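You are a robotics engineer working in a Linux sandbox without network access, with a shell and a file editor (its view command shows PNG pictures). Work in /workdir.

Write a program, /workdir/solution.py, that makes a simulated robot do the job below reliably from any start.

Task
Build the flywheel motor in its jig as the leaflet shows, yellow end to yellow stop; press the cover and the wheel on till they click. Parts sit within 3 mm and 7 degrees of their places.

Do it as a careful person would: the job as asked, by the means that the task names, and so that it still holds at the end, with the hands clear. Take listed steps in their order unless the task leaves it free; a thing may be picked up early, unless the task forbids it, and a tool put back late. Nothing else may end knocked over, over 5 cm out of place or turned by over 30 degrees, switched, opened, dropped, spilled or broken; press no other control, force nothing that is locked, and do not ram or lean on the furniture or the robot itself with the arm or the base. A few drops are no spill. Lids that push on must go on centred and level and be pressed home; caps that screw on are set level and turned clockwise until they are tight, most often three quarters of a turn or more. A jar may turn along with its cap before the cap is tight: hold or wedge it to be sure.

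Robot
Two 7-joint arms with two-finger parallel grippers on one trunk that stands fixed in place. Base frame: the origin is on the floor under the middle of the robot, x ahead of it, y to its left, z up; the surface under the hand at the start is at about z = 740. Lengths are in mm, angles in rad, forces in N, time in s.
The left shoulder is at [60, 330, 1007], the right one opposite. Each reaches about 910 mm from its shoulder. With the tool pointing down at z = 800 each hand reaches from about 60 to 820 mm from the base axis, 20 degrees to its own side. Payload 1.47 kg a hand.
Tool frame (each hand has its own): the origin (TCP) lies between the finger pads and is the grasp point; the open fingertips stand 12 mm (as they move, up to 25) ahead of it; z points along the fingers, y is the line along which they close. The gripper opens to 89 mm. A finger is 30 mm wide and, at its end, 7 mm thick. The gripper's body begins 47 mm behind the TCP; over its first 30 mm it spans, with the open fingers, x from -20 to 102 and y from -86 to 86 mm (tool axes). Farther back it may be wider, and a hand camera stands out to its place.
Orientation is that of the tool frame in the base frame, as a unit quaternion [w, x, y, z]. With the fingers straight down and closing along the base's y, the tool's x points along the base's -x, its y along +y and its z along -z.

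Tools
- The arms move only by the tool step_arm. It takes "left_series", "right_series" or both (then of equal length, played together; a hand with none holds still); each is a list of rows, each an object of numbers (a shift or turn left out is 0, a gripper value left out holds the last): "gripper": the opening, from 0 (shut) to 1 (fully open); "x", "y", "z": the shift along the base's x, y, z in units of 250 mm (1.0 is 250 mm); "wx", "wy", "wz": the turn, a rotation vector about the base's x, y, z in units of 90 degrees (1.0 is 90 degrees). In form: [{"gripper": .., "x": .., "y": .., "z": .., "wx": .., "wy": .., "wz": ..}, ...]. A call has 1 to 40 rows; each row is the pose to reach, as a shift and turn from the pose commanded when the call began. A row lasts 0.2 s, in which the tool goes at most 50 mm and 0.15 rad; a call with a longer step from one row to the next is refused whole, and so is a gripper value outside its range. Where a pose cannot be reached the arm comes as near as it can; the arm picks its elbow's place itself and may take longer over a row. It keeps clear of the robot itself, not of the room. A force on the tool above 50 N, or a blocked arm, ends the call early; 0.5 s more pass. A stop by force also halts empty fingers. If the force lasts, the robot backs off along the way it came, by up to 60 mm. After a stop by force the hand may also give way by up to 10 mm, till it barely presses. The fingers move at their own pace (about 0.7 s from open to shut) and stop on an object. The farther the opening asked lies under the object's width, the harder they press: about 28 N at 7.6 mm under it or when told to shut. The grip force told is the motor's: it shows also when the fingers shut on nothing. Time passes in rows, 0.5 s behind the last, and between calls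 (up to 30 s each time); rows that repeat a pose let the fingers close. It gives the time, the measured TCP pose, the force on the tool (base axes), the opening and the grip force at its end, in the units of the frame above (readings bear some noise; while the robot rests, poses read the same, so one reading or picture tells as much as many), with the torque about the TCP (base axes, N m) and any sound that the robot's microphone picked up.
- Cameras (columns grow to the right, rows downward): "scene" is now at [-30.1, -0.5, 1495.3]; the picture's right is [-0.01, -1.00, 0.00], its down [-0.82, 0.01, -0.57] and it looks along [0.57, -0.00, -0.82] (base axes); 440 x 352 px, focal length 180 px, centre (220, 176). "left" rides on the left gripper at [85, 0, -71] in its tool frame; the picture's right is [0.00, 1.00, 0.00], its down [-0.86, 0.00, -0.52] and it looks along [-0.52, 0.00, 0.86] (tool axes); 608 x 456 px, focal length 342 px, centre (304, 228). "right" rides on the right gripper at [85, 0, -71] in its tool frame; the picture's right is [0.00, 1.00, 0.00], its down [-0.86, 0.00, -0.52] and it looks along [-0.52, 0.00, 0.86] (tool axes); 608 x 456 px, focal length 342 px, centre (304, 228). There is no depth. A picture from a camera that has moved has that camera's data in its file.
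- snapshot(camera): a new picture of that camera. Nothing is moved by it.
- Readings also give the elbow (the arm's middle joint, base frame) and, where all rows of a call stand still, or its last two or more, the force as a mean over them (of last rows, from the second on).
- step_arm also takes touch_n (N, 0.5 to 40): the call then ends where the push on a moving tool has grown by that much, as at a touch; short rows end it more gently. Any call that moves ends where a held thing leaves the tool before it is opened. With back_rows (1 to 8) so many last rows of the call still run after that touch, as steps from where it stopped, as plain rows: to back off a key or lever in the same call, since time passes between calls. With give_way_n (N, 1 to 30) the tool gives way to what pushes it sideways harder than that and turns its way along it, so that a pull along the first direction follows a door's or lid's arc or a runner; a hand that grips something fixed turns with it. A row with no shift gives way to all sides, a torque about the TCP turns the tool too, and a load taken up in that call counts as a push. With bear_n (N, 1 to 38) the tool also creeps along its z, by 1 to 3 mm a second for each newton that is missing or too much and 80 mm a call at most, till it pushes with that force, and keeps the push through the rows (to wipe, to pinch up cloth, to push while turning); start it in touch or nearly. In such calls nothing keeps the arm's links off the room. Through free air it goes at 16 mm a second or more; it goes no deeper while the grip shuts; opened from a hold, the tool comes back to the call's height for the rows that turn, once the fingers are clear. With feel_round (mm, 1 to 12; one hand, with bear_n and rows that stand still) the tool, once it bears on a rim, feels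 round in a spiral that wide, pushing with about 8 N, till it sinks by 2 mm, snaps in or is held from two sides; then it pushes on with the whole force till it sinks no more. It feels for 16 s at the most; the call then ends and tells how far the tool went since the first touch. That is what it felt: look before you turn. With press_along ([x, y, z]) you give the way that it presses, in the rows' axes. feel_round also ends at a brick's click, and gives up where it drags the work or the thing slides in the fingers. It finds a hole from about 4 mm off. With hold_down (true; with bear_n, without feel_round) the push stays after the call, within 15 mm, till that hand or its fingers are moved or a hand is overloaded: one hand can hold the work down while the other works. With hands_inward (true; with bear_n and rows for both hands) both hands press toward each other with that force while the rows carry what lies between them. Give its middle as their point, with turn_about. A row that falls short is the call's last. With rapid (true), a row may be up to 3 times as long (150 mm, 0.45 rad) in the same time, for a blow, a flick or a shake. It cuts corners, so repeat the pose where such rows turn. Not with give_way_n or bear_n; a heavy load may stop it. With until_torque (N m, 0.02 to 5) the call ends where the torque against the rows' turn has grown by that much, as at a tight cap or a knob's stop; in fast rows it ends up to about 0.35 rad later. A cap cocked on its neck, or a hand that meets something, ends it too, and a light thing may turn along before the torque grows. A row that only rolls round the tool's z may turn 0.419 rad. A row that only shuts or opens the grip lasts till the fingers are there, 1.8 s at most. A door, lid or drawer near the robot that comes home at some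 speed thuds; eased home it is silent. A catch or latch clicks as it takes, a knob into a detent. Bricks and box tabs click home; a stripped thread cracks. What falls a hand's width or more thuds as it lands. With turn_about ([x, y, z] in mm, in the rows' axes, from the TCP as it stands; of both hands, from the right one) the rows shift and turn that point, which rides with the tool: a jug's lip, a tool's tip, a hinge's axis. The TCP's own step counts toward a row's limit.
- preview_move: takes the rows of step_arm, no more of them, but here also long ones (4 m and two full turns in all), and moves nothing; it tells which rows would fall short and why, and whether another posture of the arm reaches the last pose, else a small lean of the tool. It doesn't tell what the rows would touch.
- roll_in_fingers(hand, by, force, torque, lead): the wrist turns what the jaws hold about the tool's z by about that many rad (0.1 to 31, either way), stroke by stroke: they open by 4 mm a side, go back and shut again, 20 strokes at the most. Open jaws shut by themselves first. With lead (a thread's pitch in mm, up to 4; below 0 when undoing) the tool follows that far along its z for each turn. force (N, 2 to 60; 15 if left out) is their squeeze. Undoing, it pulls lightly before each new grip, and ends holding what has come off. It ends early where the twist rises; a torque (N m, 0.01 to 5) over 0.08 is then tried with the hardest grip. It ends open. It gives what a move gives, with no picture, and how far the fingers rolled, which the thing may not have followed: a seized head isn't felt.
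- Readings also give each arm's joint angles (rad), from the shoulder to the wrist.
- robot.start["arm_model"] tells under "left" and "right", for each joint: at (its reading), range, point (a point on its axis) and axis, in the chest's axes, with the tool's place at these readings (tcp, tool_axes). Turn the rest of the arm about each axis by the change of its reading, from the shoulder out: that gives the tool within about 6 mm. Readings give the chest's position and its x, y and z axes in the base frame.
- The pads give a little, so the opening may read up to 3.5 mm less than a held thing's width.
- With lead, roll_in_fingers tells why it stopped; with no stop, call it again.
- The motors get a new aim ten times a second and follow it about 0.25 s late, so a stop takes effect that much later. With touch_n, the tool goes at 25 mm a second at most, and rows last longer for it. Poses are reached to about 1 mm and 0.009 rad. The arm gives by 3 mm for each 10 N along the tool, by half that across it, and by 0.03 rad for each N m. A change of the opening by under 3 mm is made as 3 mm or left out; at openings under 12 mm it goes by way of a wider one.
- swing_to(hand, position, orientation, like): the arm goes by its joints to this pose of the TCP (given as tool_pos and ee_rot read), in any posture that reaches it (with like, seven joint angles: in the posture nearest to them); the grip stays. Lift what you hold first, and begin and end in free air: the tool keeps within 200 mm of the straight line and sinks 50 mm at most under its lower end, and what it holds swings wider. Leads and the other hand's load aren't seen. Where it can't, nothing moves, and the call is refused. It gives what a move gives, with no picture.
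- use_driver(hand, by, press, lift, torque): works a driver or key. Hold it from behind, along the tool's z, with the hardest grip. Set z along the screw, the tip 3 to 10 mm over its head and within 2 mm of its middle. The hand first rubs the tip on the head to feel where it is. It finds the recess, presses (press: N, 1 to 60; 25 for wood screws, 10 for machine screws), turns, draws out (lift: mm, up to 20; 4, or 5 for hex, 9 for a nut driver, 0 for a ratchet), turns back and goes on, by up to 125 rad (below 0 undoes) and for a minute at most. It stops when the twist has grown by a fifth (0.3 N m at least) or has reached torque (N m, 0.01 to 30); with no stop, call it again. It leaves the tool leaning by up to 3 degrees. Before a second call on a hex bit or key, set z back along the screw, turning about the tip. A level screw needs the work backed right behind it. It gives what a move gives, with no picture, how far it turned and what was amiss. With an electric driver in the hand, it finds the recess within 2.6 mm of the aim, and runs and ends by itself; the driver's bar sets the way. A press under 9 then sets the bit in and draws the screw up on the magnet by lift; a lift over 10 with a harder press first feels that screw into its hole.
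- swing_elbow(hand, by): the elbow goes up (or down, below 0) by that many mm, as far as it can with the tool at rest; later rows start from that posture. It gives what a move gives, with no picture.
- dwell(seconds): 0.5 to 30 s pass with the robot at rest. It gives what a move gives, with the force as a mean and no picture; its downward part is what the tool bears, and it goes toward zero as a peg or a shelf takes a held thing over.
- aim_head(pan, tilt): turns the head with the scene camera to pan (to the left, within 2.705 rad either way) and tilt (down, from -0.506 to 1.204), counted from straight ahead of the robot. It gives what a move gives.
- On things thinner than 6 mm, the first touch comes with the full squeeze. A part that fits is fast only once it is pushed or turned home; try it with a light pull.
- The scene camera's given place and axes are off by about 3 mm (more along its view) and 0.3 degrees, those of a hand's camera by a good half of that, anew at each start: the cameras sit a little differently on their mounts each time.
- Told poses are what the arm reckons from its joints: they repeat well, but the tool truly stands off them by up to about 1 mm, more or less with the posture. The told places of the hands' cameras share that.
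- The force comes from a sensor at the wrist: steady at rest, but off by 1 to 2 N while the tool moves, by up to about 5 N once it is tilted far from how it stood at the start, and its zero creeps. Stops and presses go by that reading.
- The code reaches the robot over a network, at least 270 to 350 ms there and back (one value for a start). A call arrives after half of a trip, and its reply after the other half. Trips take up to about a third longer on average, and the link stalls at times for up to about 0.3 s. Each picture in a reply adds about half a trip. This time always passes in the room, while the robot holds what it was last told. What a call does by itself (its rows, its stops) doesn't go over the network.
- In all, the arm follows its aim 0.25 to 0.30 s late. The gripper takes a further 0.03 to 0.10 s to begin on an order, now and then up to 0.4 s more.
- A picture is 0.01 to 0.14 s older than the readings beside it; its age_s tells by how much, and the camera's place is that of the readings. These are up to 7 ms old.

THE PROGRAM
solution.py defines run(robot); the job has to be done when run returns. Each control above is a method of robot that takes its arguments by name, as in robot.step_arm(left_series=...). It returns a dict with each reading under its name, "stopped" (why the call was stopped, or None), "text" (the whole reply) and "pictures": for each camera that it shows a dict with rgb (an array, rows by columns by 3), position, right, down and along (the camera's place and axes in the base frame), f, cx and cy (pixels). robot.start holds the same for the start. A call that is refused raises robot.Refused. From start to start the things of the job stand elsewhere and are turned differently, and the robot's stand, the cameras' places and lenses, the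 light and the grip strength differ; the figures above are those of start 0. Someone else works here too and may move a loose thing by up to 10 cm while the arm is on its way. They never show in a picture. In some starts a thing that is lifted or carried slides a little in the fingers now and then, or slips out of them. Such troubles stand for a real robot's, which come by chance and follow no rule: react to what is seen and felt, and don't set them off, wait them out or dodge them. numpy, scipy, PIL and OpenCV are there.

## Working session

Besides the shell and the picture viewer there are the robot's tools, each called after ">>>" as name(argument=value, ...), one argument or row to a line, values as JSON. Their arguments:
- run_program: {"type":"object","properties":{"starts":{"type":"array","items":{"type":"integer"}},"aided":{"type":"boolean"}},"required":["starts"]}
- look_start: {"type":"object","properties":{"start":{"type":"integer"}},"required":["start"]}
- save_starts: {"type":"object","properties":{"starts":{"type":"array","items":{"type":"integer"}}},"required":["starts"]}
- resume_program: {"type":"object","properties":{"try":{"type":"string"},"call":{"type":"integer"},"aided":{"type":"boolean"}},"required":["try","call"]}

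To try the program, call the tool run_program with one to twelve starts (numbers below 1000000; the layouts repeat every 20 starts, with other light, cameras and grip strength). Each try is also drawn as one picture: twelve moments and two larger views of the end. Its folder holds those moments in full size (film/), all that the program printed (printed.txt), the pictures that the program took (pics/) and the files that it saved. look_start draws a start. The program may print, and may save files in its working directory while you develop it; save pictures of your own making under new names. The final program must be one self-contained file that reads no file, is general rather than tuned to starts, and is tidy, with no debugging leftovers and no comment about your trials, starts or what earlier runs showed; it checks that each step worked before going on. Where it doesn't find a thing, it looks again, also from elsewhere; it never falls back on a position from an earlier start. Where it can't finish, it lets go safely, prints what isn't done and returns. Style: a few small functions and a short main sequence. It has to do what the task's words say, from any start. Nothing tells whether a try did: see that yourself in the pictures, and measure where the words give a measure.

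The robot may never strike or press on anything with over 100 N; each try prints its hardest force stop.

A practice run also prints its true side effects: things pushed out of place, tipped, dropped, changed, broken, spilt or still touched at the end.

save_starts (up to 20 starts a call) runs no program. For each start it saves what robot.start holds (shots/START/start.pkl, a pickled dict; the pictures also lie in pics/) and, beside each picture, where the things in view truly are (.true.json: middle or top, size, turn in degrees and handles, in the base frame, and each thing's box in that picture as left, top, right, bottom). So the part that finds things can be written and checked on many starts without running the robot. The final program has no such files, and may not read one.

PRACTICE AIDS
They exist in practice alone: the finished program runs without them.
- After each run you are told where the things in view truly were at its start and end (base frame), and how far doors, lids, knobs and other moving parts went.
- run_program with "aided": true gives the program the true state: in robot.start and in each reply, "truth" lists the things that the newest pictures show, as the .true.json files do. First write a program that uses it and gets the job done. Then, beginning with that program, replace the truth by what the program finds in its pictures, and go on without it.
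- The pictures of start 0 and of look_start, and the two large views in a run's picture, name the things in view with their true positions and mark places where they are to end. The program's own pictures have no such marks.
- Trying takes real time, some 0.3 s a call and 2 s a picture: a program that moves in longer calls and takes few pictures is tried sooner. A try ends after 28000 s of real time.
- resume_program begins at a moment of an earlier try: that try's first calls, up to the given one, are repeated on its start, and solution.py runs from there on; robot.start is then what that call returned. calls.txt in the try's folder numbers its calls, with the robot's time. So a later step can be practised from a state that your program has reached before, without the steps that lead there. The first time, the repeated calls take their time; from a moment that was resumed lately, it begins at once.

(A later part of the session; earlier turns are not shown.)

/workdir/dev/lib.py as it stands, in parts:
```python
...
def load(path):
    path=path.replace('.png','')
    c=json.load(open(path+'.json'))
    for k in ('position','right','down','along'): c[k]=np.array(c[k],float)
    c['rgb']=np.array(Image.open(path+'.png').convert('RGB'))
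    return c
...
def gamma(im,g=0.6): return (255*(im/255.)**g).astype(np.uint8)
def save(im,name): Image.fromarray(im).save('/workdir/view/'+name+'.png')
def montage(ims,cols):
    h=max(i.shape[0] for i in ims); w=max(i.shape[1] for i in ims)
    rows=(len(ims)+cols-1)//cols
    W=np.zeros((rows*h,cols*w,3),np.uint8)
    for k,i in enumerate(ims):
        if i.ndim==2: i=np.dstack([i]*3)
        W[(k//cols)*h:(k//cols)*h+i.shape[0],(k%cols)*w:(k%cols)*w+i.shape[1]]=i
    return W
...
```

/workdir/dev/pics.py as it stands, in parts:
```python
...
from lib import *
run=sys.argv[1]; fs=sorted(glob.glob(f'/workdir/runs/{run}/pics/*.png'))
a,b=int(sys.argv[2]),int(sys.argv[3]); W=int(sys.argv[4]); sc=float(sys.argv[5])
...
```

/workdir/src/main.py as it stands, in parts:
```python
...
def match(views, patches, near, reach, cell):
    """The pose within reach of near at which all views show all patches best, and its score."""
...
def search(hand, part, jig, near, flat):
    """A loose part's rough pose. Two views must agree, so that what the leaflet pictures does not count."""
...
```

View /workdir/view/a.png

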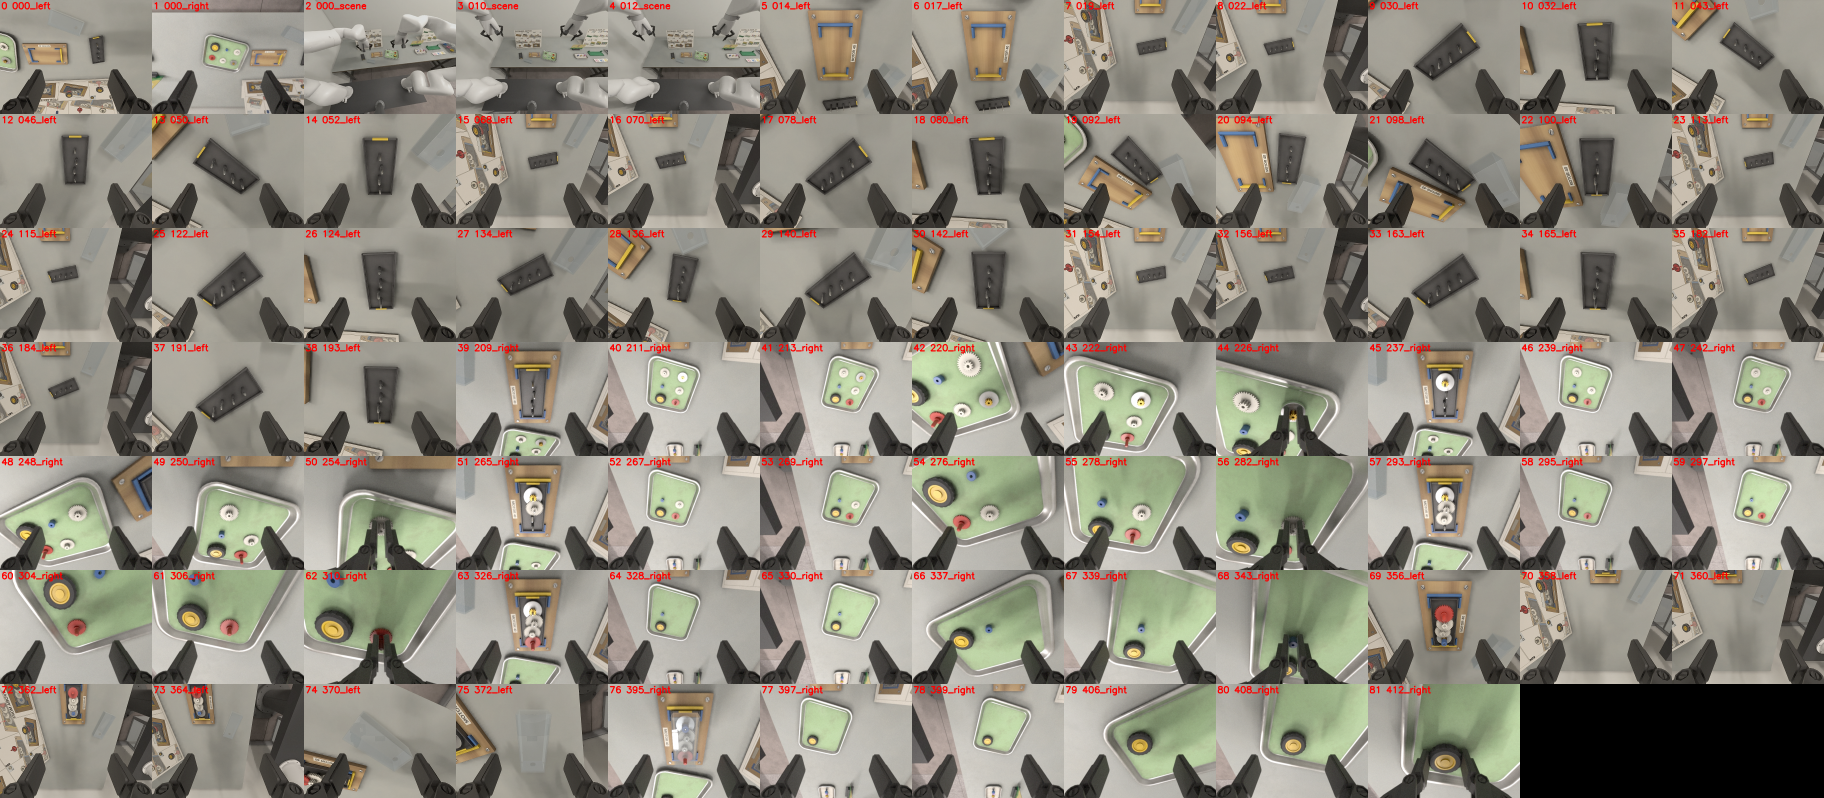

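```bash
cd /workdir; cat runs/055_start2336/pics/150_right.json; echo; cat runs/055_start2336/pics/155_right.json; echo; sed -n 120,135p runs/055_start2336/calls.txt | tr '\n' ';'; echo; cat dev/wheeldrop.py; cat dev/mkcd.sh; grep -h "left the tool" runs/0[2-5]*/dbg.txt | grep -v forced | awk '{print $3}' | cut -d: -f1 | sort | uniq -c; ls runs/0[2-5]*/dbg.txt | wc -l
```

```text
{"position": [467.8, 36.8, 919.4], "right": [1.0, 0.0062, -0.0001], "down": [0.0053, -0.8557, 0.5175], "along": [0.0031, -0.5175, -0.8557], "f": 341.5, "cx": 304.0, "cy": 228.0, "age_s": 0.047}
{"position": [483.3, 26.1, 879.9], "right": [1.0, 0.0027, -0.0], "down": [0.0023, -0.8563, 0.5166], "along": [0.0014, -0.5166, -0.8563], "f": 341.5, "cx": 304.0, "cy": 228.0, "age_s": 0.037}
120 244.5 s snapshot;121 247.6 s step_arm;122 249.3 s step_arm;123 249.7 s snapshot;124 252.5 s step_arm;125 252.9 s snapshot;126 254.8 s step_arm;127 257.6 s step_arm;128 259.3 s step_arm;129 263.0 s step_arm;130 266.8 s step_arm;131 268.5 s step_arm;132 268.8 s snapshot;133 271.3 s step_arm;134 275.0 s step_arm;135 281.2 s step_arm;

def run(robot):
    st = dict(robot.start); st['pictures'] = robot.snapshot(camera='right')['pictures']
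    class R:
        start = st
        def __getattr__(s, k): return getattr(robot, k)
    hand = Hand(R(), 'right'); part = PARTS[-1]
    seat = np.array([500, -23.5])
    def state():
        hand.level(900); hand.move([*hand.aim[:2], 1000])
        for cam in ('right', 'scene'):
            T = [t for t in robot.snapshot(camera=cam)['truth'] if t['name'] == 'road wheel']
            if T: return T[0]
        hand.park()
        T = [t for t in robot.snapshot(camera='scene')['truth'] if t['name'] == 'road wheel']
        return T[0] if T else None
    flip = 0
    for (ux, uy), d, z in TESTS:
        u = np.array([ux, uy]); hand.level(850)
        hand.move([*(seat + u * (d + 8)), 850], -90); hand.level(z + 25.4, step=10)
        if not hand.gripping: print('slipped'); hand.grip(60)
        else:
            way = -u * 8 / 250
            robot.step_arm(right_series=[dict(x=way[0] * k, y=way[1] * k, gripper=(0 if k < 2 else 0.62)) for k in (0.5, 1, 2, 3)] + [dict(x=way[0] * 3, y=way[1] * 3)] * 8)
            hand.reply = robot.dwell(seconds=1); hand.take_stock()
        t = state()
        if t is None: print((ux, uy), d, z, 'LOST'); break
        tilt = abs(t['tilt'] - flip)
        print((ux, uy), d, z, 'moved', np.int32(t['centre'][:2] - (seat + u * d)), 'foot', t['foot_top_z'][0], 'tilt', tilt)
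        c = np.array(t['centre'])
        if 50 < t['tilt'] < 130 or t['foot_top_z'][0] < 730: break
        hand.travel([*c[:2], 850], -90, 62); hand.level(c[2] + 18, step=3, touch_n=5); hand.grip(0)
        if not hand.holds(part): print('no grip'); break
        if 3 < t['tilt'] < 177:
            hand.level(850); hand.move([514, -260, 850]); hand.level(790); lower(hand, 760); hand.grip(62); hand.level(769); hand.grip(0)
        flip = 0 if t['tilt'] < 90 else 180
    hand.park()
cd /workdir; (cat src/main.py; echo "SEAT=np.array([600,10.]); TESTS=$1"; cat dev/coverdrop.py) > solution.py
      2 at
     36 case
      5 collar
     20 cover
      2 drive
      6 first
     11 flywheel
      2 second
      6 wheel
212
```

```bash
cd /workdir; cat > dev/slips2.py <<'E'
import sys,glob,re
import numpy as np
for d in sorted(glob.glob('/workdir/runs/0[2-9]*/dbg.txt')):
    L=[re.sub(r' +',' ',l.strip()) for l in open(d)]
    for i,l in enumerate(L):
        if 'left the tool' in l and 'forced' not in l:
            m=re.match(r'(\d+) \w (.*?):(\S+) to \[(.*?)\] yaw (\S+) err \[(.*?)\]',l)
            if not m or not re.search(sys.argv[1],m[2]): continue
            to=np.array(m[4].split(),float); at=to+np.array(m[6].split(),float)
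            row=re.search(r'in row (\d+)',l)[1]
            t=next((re.search(r'TRUE \[(.*?)\] foot (\d+) yaw \S+ tilt (\d+)',x) for x in L[i+1:i+20] if x.startswith('look') and 'TRUE' in x),None)
            s='?' if not t else 'moved %s foot %s tilt %s'%(np.int32(np.array(t[1].split(),float)[:2]-at[:2]),t[2],t[3])
            print(d.split('/')[3].replace('start',''),m[2],m[3][:11],np.int32(at),'->',np.int32(to),'r'+row,s)
E
python3 dev/slips2.py "gear|wheel|collar"
```

```text
020_14 flywheel carry<inser [643 -85 820] -> [600  41 820] r5 ?
020_2 flywheel carry<inser [ 471 -166  821] -> [500 -56 821] r6 ?
024_1 flywheel carry<put_o [ 574 -104  820] -> [ 583 -249  821] r5 moved [ 86 131] foot 739 tilt 176
026_134 wheel carry<inser [518 -21 834] -> [519 -22 833] r13 moved [-84  -1] foot 740 tilt 180
027_154 drive gear level<trave [683 -92 846] -> [683 -91 850] r3 moved [ 13 -10] foot 727 tilt 122
028_163 wheel carry<inser [501 -21 793] -> [501 -22 793] r8 moved [-11   1] foot 740 tilt 0
028_164 flywheel level<carry [670  41 820] -> [669  40 820] r7 moved [-1 13] foot 740 tilt 0
028_177 collar carry<inser [470 -10 809] -> [469  -5 809] r6 moved [ -1 -47] foot 740 tilt 0
029_180 first gear level<trave [ 461 -158  848] -> [ 461 -159  850] r3 moved [ 1 -9] foot 743 tilt 23
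029_180 first gear level<trave [ 465 -169  841] -> [ 464 -169  850] r2 moved [ 3 -1] foot 744 tilt 0
030_204 flywheel level<carry [ 671 -217  812] -> [ 671 -216  812] r5 moved [0 1] foot 744 tilt 0
031_217 second gear carry<inser [467 -49 810] -> [467 -50 810] r8 moved [  0 -16] foot 740 tilt 0
031_217 wheel carry<inser [450 -73 793] -> [451 -73 793] r8 moved [-14 -13] foot 740 tilt 0
033_327 first gear carry<inser [422  21 810] -> [422  21 811] r8 moved [-1 -3] foot 740 tilt 0
034_356 wheel carry<inser [451 -74 792] -> [451 -73 793] r8 moved [-14   0] foot 740 tilt 0
041_2 collar go<stand_up [ 406 -364  795] -> [ 409 -365  799] r3 moved [-5  0] foot 742 tilt 90
043_414 first gear carry<inser [522  21 810] -> [522  21 810] r8 moved [-2  5] foot 740 tilt 0
044_422 second gear carry<inser [418 -97 810] -> [418 -98 811] r8 moved [ -1 -16] foot 740 tilt 0
044_431 wheel level<carry [ 551 -108  795] -> [ 549 -110  833] r3 moved [ -76 -112] foot 735 tilt 90
044_431 wheel carry<lay_d [ 461 -251  826] -> [ 445 -277  833] r10 moved [13 30] foot 735 tilt 90
044_435 flywheel level<carry [ 540 -271  811] -> [ 540 -271  811] r5 moved [ 1 -1] foot 744 tilt 0
045_510 flywheel carry<inser [ 519 -134  811] -> [469 -85 811] r6 moved [ 33 -35] foot 743 tilt 26
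045_518 first gear carry<inser [521  21 810] -> [521  22 810] r8 moved [ -2 -16] foot 740 tilt 0
049_603 collar level<carry [519  44 831] -> [518  44 831] r5 moved [0 0] foot 740 tilt 0
049_618 drive gear carry<inser [600 -42 830] -> [600 -24 830] r10 moved [ -3 -50] foot 738 tilt 22
050_629 flywheel carry<inser [468 -97 811] -> [469 -55 812] r5 moved [ -1 -45] foot 740 tilt 0
051_642 collar carry<inser [419 -55 809] -> [419 -55 809] r8 moved [13 42] foot 738 tilt 90
052_624 flywheel level<carry [ 672 -216  812] -> [ 671 -216  812] r6 moved [1 0] foot 744 tilt 0
052_633 flywheel carry<inser [469  95 810] -> [469  95 811] r8 moved [  0 -19] foot 740 tilt 0
052_651 flywheel carry<inser [549  42 820] -> [549  43 820] r13 moved [0 0] foot 754 tilt 0
053_704 collar carry<inser [540  46 830] -> [599  46 831] r4 moved [-13  -1] foot 740 tilt 0
053_711 first gear carry<inser [492  23 819] -> [553  22 819] r3 moved [-13  -2] foot 740 tilt 0
```

```bash
cd /workdir/dev; cat > fin.py <<'E'
import sys,glob,cv2,json,numpy as np
from lib import *
ims=[]
for d in sorted(glob.glob('/workdir/runs/05[45]_*')):
    fs=sorted(glob.glob(d+'/pics/*.png'))[3:]
    sides=[f.split('_')[-1][:-4] for f in fs]
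    k=next((i for i in range(1,len(fs)) if sides[i]=='left' and sides[i-1]=='right'),None)
    n=sum(s=='right' for s in sides),sum(s=='left' for s in sides)
    print(d[-4:],n,end='; ')
    if k is None: ims.append(np.zeros((330,220,3),np.uint8)); continue
    im=gamma(cv2.imread(fs[k])[:,:,::-1],0.7)[0:330,194:414].copy(); cv2.putText(im,d[-4:],(3,22),0,0.8,(255,0,0),2); ims.append(im)
save(montage(ims,7),'a')
E
python3 fin.py
```

```text
2000 (36, 13); 2021 (36, 11); 2042 (36, 11); 2063 (36, 11); 2084 (36, 13); 2105 (36, 11); 2126 (38, 13); 2147 (42, 11); 2168 (42, 17); 2189 (38, 11); 2210 (36, 17); 2231 (36, 11); 2252 (36, 11); 2273 (36, 13); 2294 (36, 15); 2315 (38, 11); 2336 (75, 6); 2357 (62, 11); 2378 (36, 13); 2399 (36, 41); 
```

View /workdir/view/a.png

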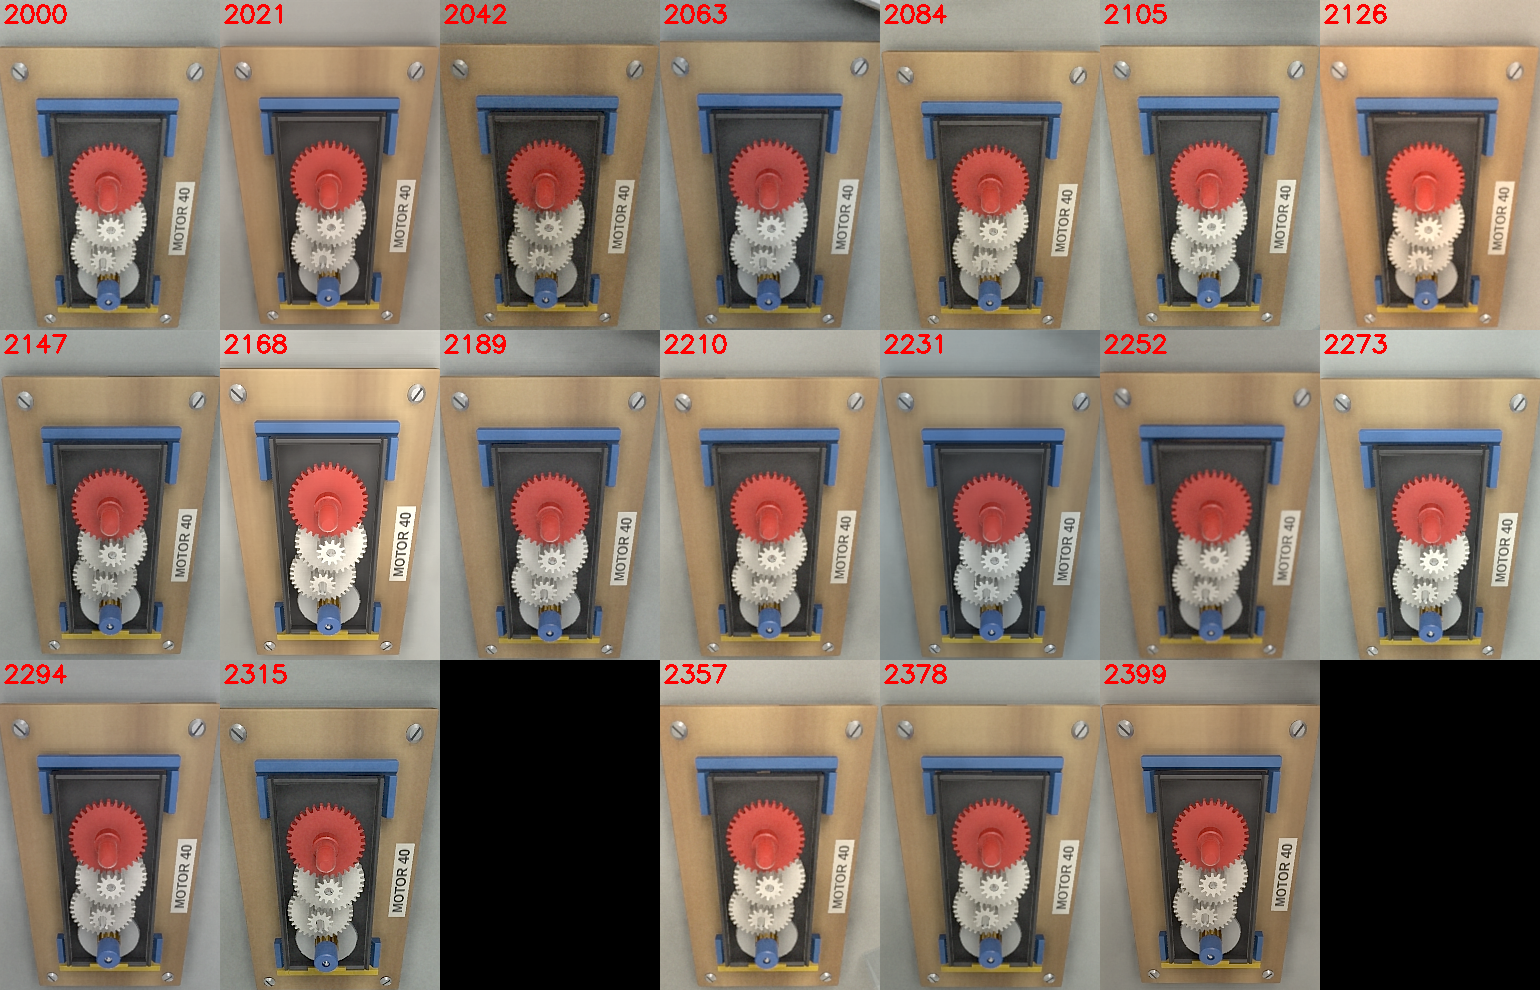

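```bash
cd /workdir/dev; cat > lost.py <<'E'
import sys,glob,cv2,json,numpy as np
from lib import *
ims=[]
for d in sorted(glob.glob('/workdir/runs/05[45]_*')):
    fs=sorted(glob.glob(d+'/pics/*.png'))[5:]
    J=[json.load(open(f[:-3]+'json')) for f in fs]
    for i in range(1,len(fs)):
        a,b=J[i-1],J[i]
        if abs(a['position'][2]-921)<4 and abs(b['position'][2]-921)<4 and 0.55<np.dot(a['right'],b['right'])<0.72:
            print(d[-4:],fs[i].split('/')[-1],np.int32(b['position']))
            im=gamma(cv2.imread(fs[i])[:,:,::-1],0.7).copy(); cv2.putText(im,d[-4:]+' '+fs[i].split('/')[-1][:-4],(3,32),0,1.1,(255,0,0),3); ims.append(im)
save(cv2.resize(montage(ims,4),None,fx=0.6,fy=0.6,interpolation=cv2.INTER_AREA),'a')
E
python3 lost.py; cd ..; cmp solution.py runs/055_start2399/solution.py && cmp solution.py src/main.py && echo same; cat runs/05[45]_*/printed.txt
```

```text
2336 150_right.png [467  36 919]
2336 206_right.png [ 500 -185  919]
2357 086_right.png [ 596 -182  919]
2357 134_right.png [ 596 -181  919]
2399 046_left.png [523  61 920]
2399 094_left.png [ 449 -126  921]
2399 136_left.png [439  76 920]
same
Stopped: the second gear cannot be made out. Not mounted: second gear, drive gear, collar, cover, wheel
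```

View /workdir/view/a.png

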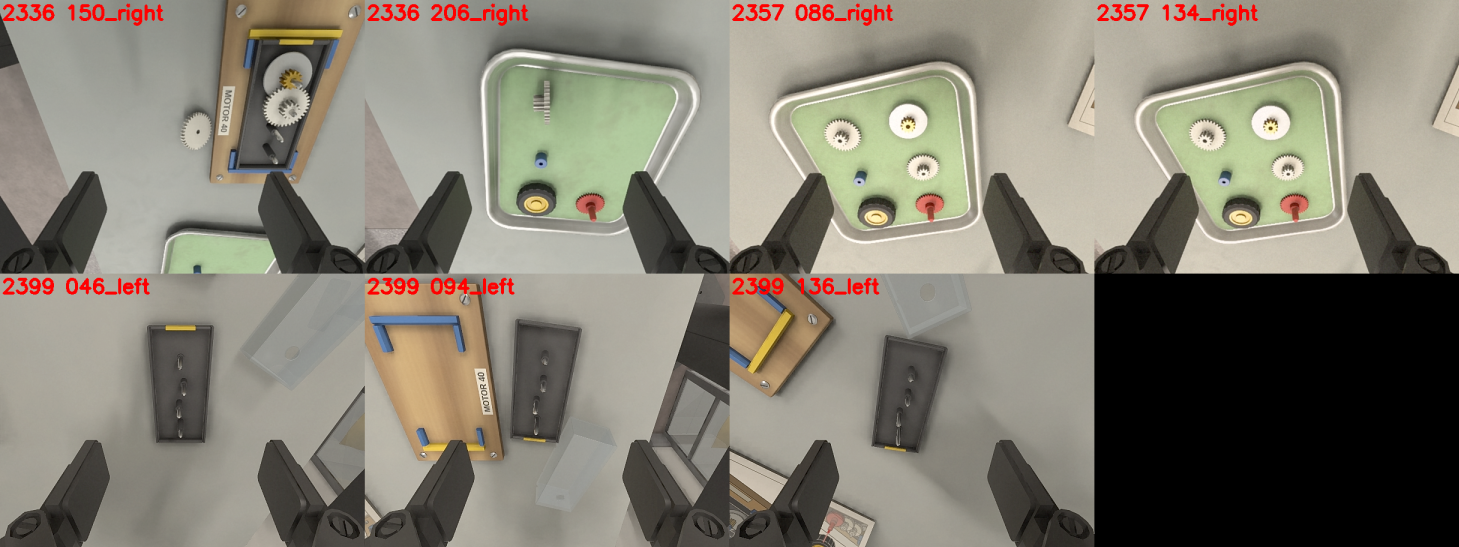

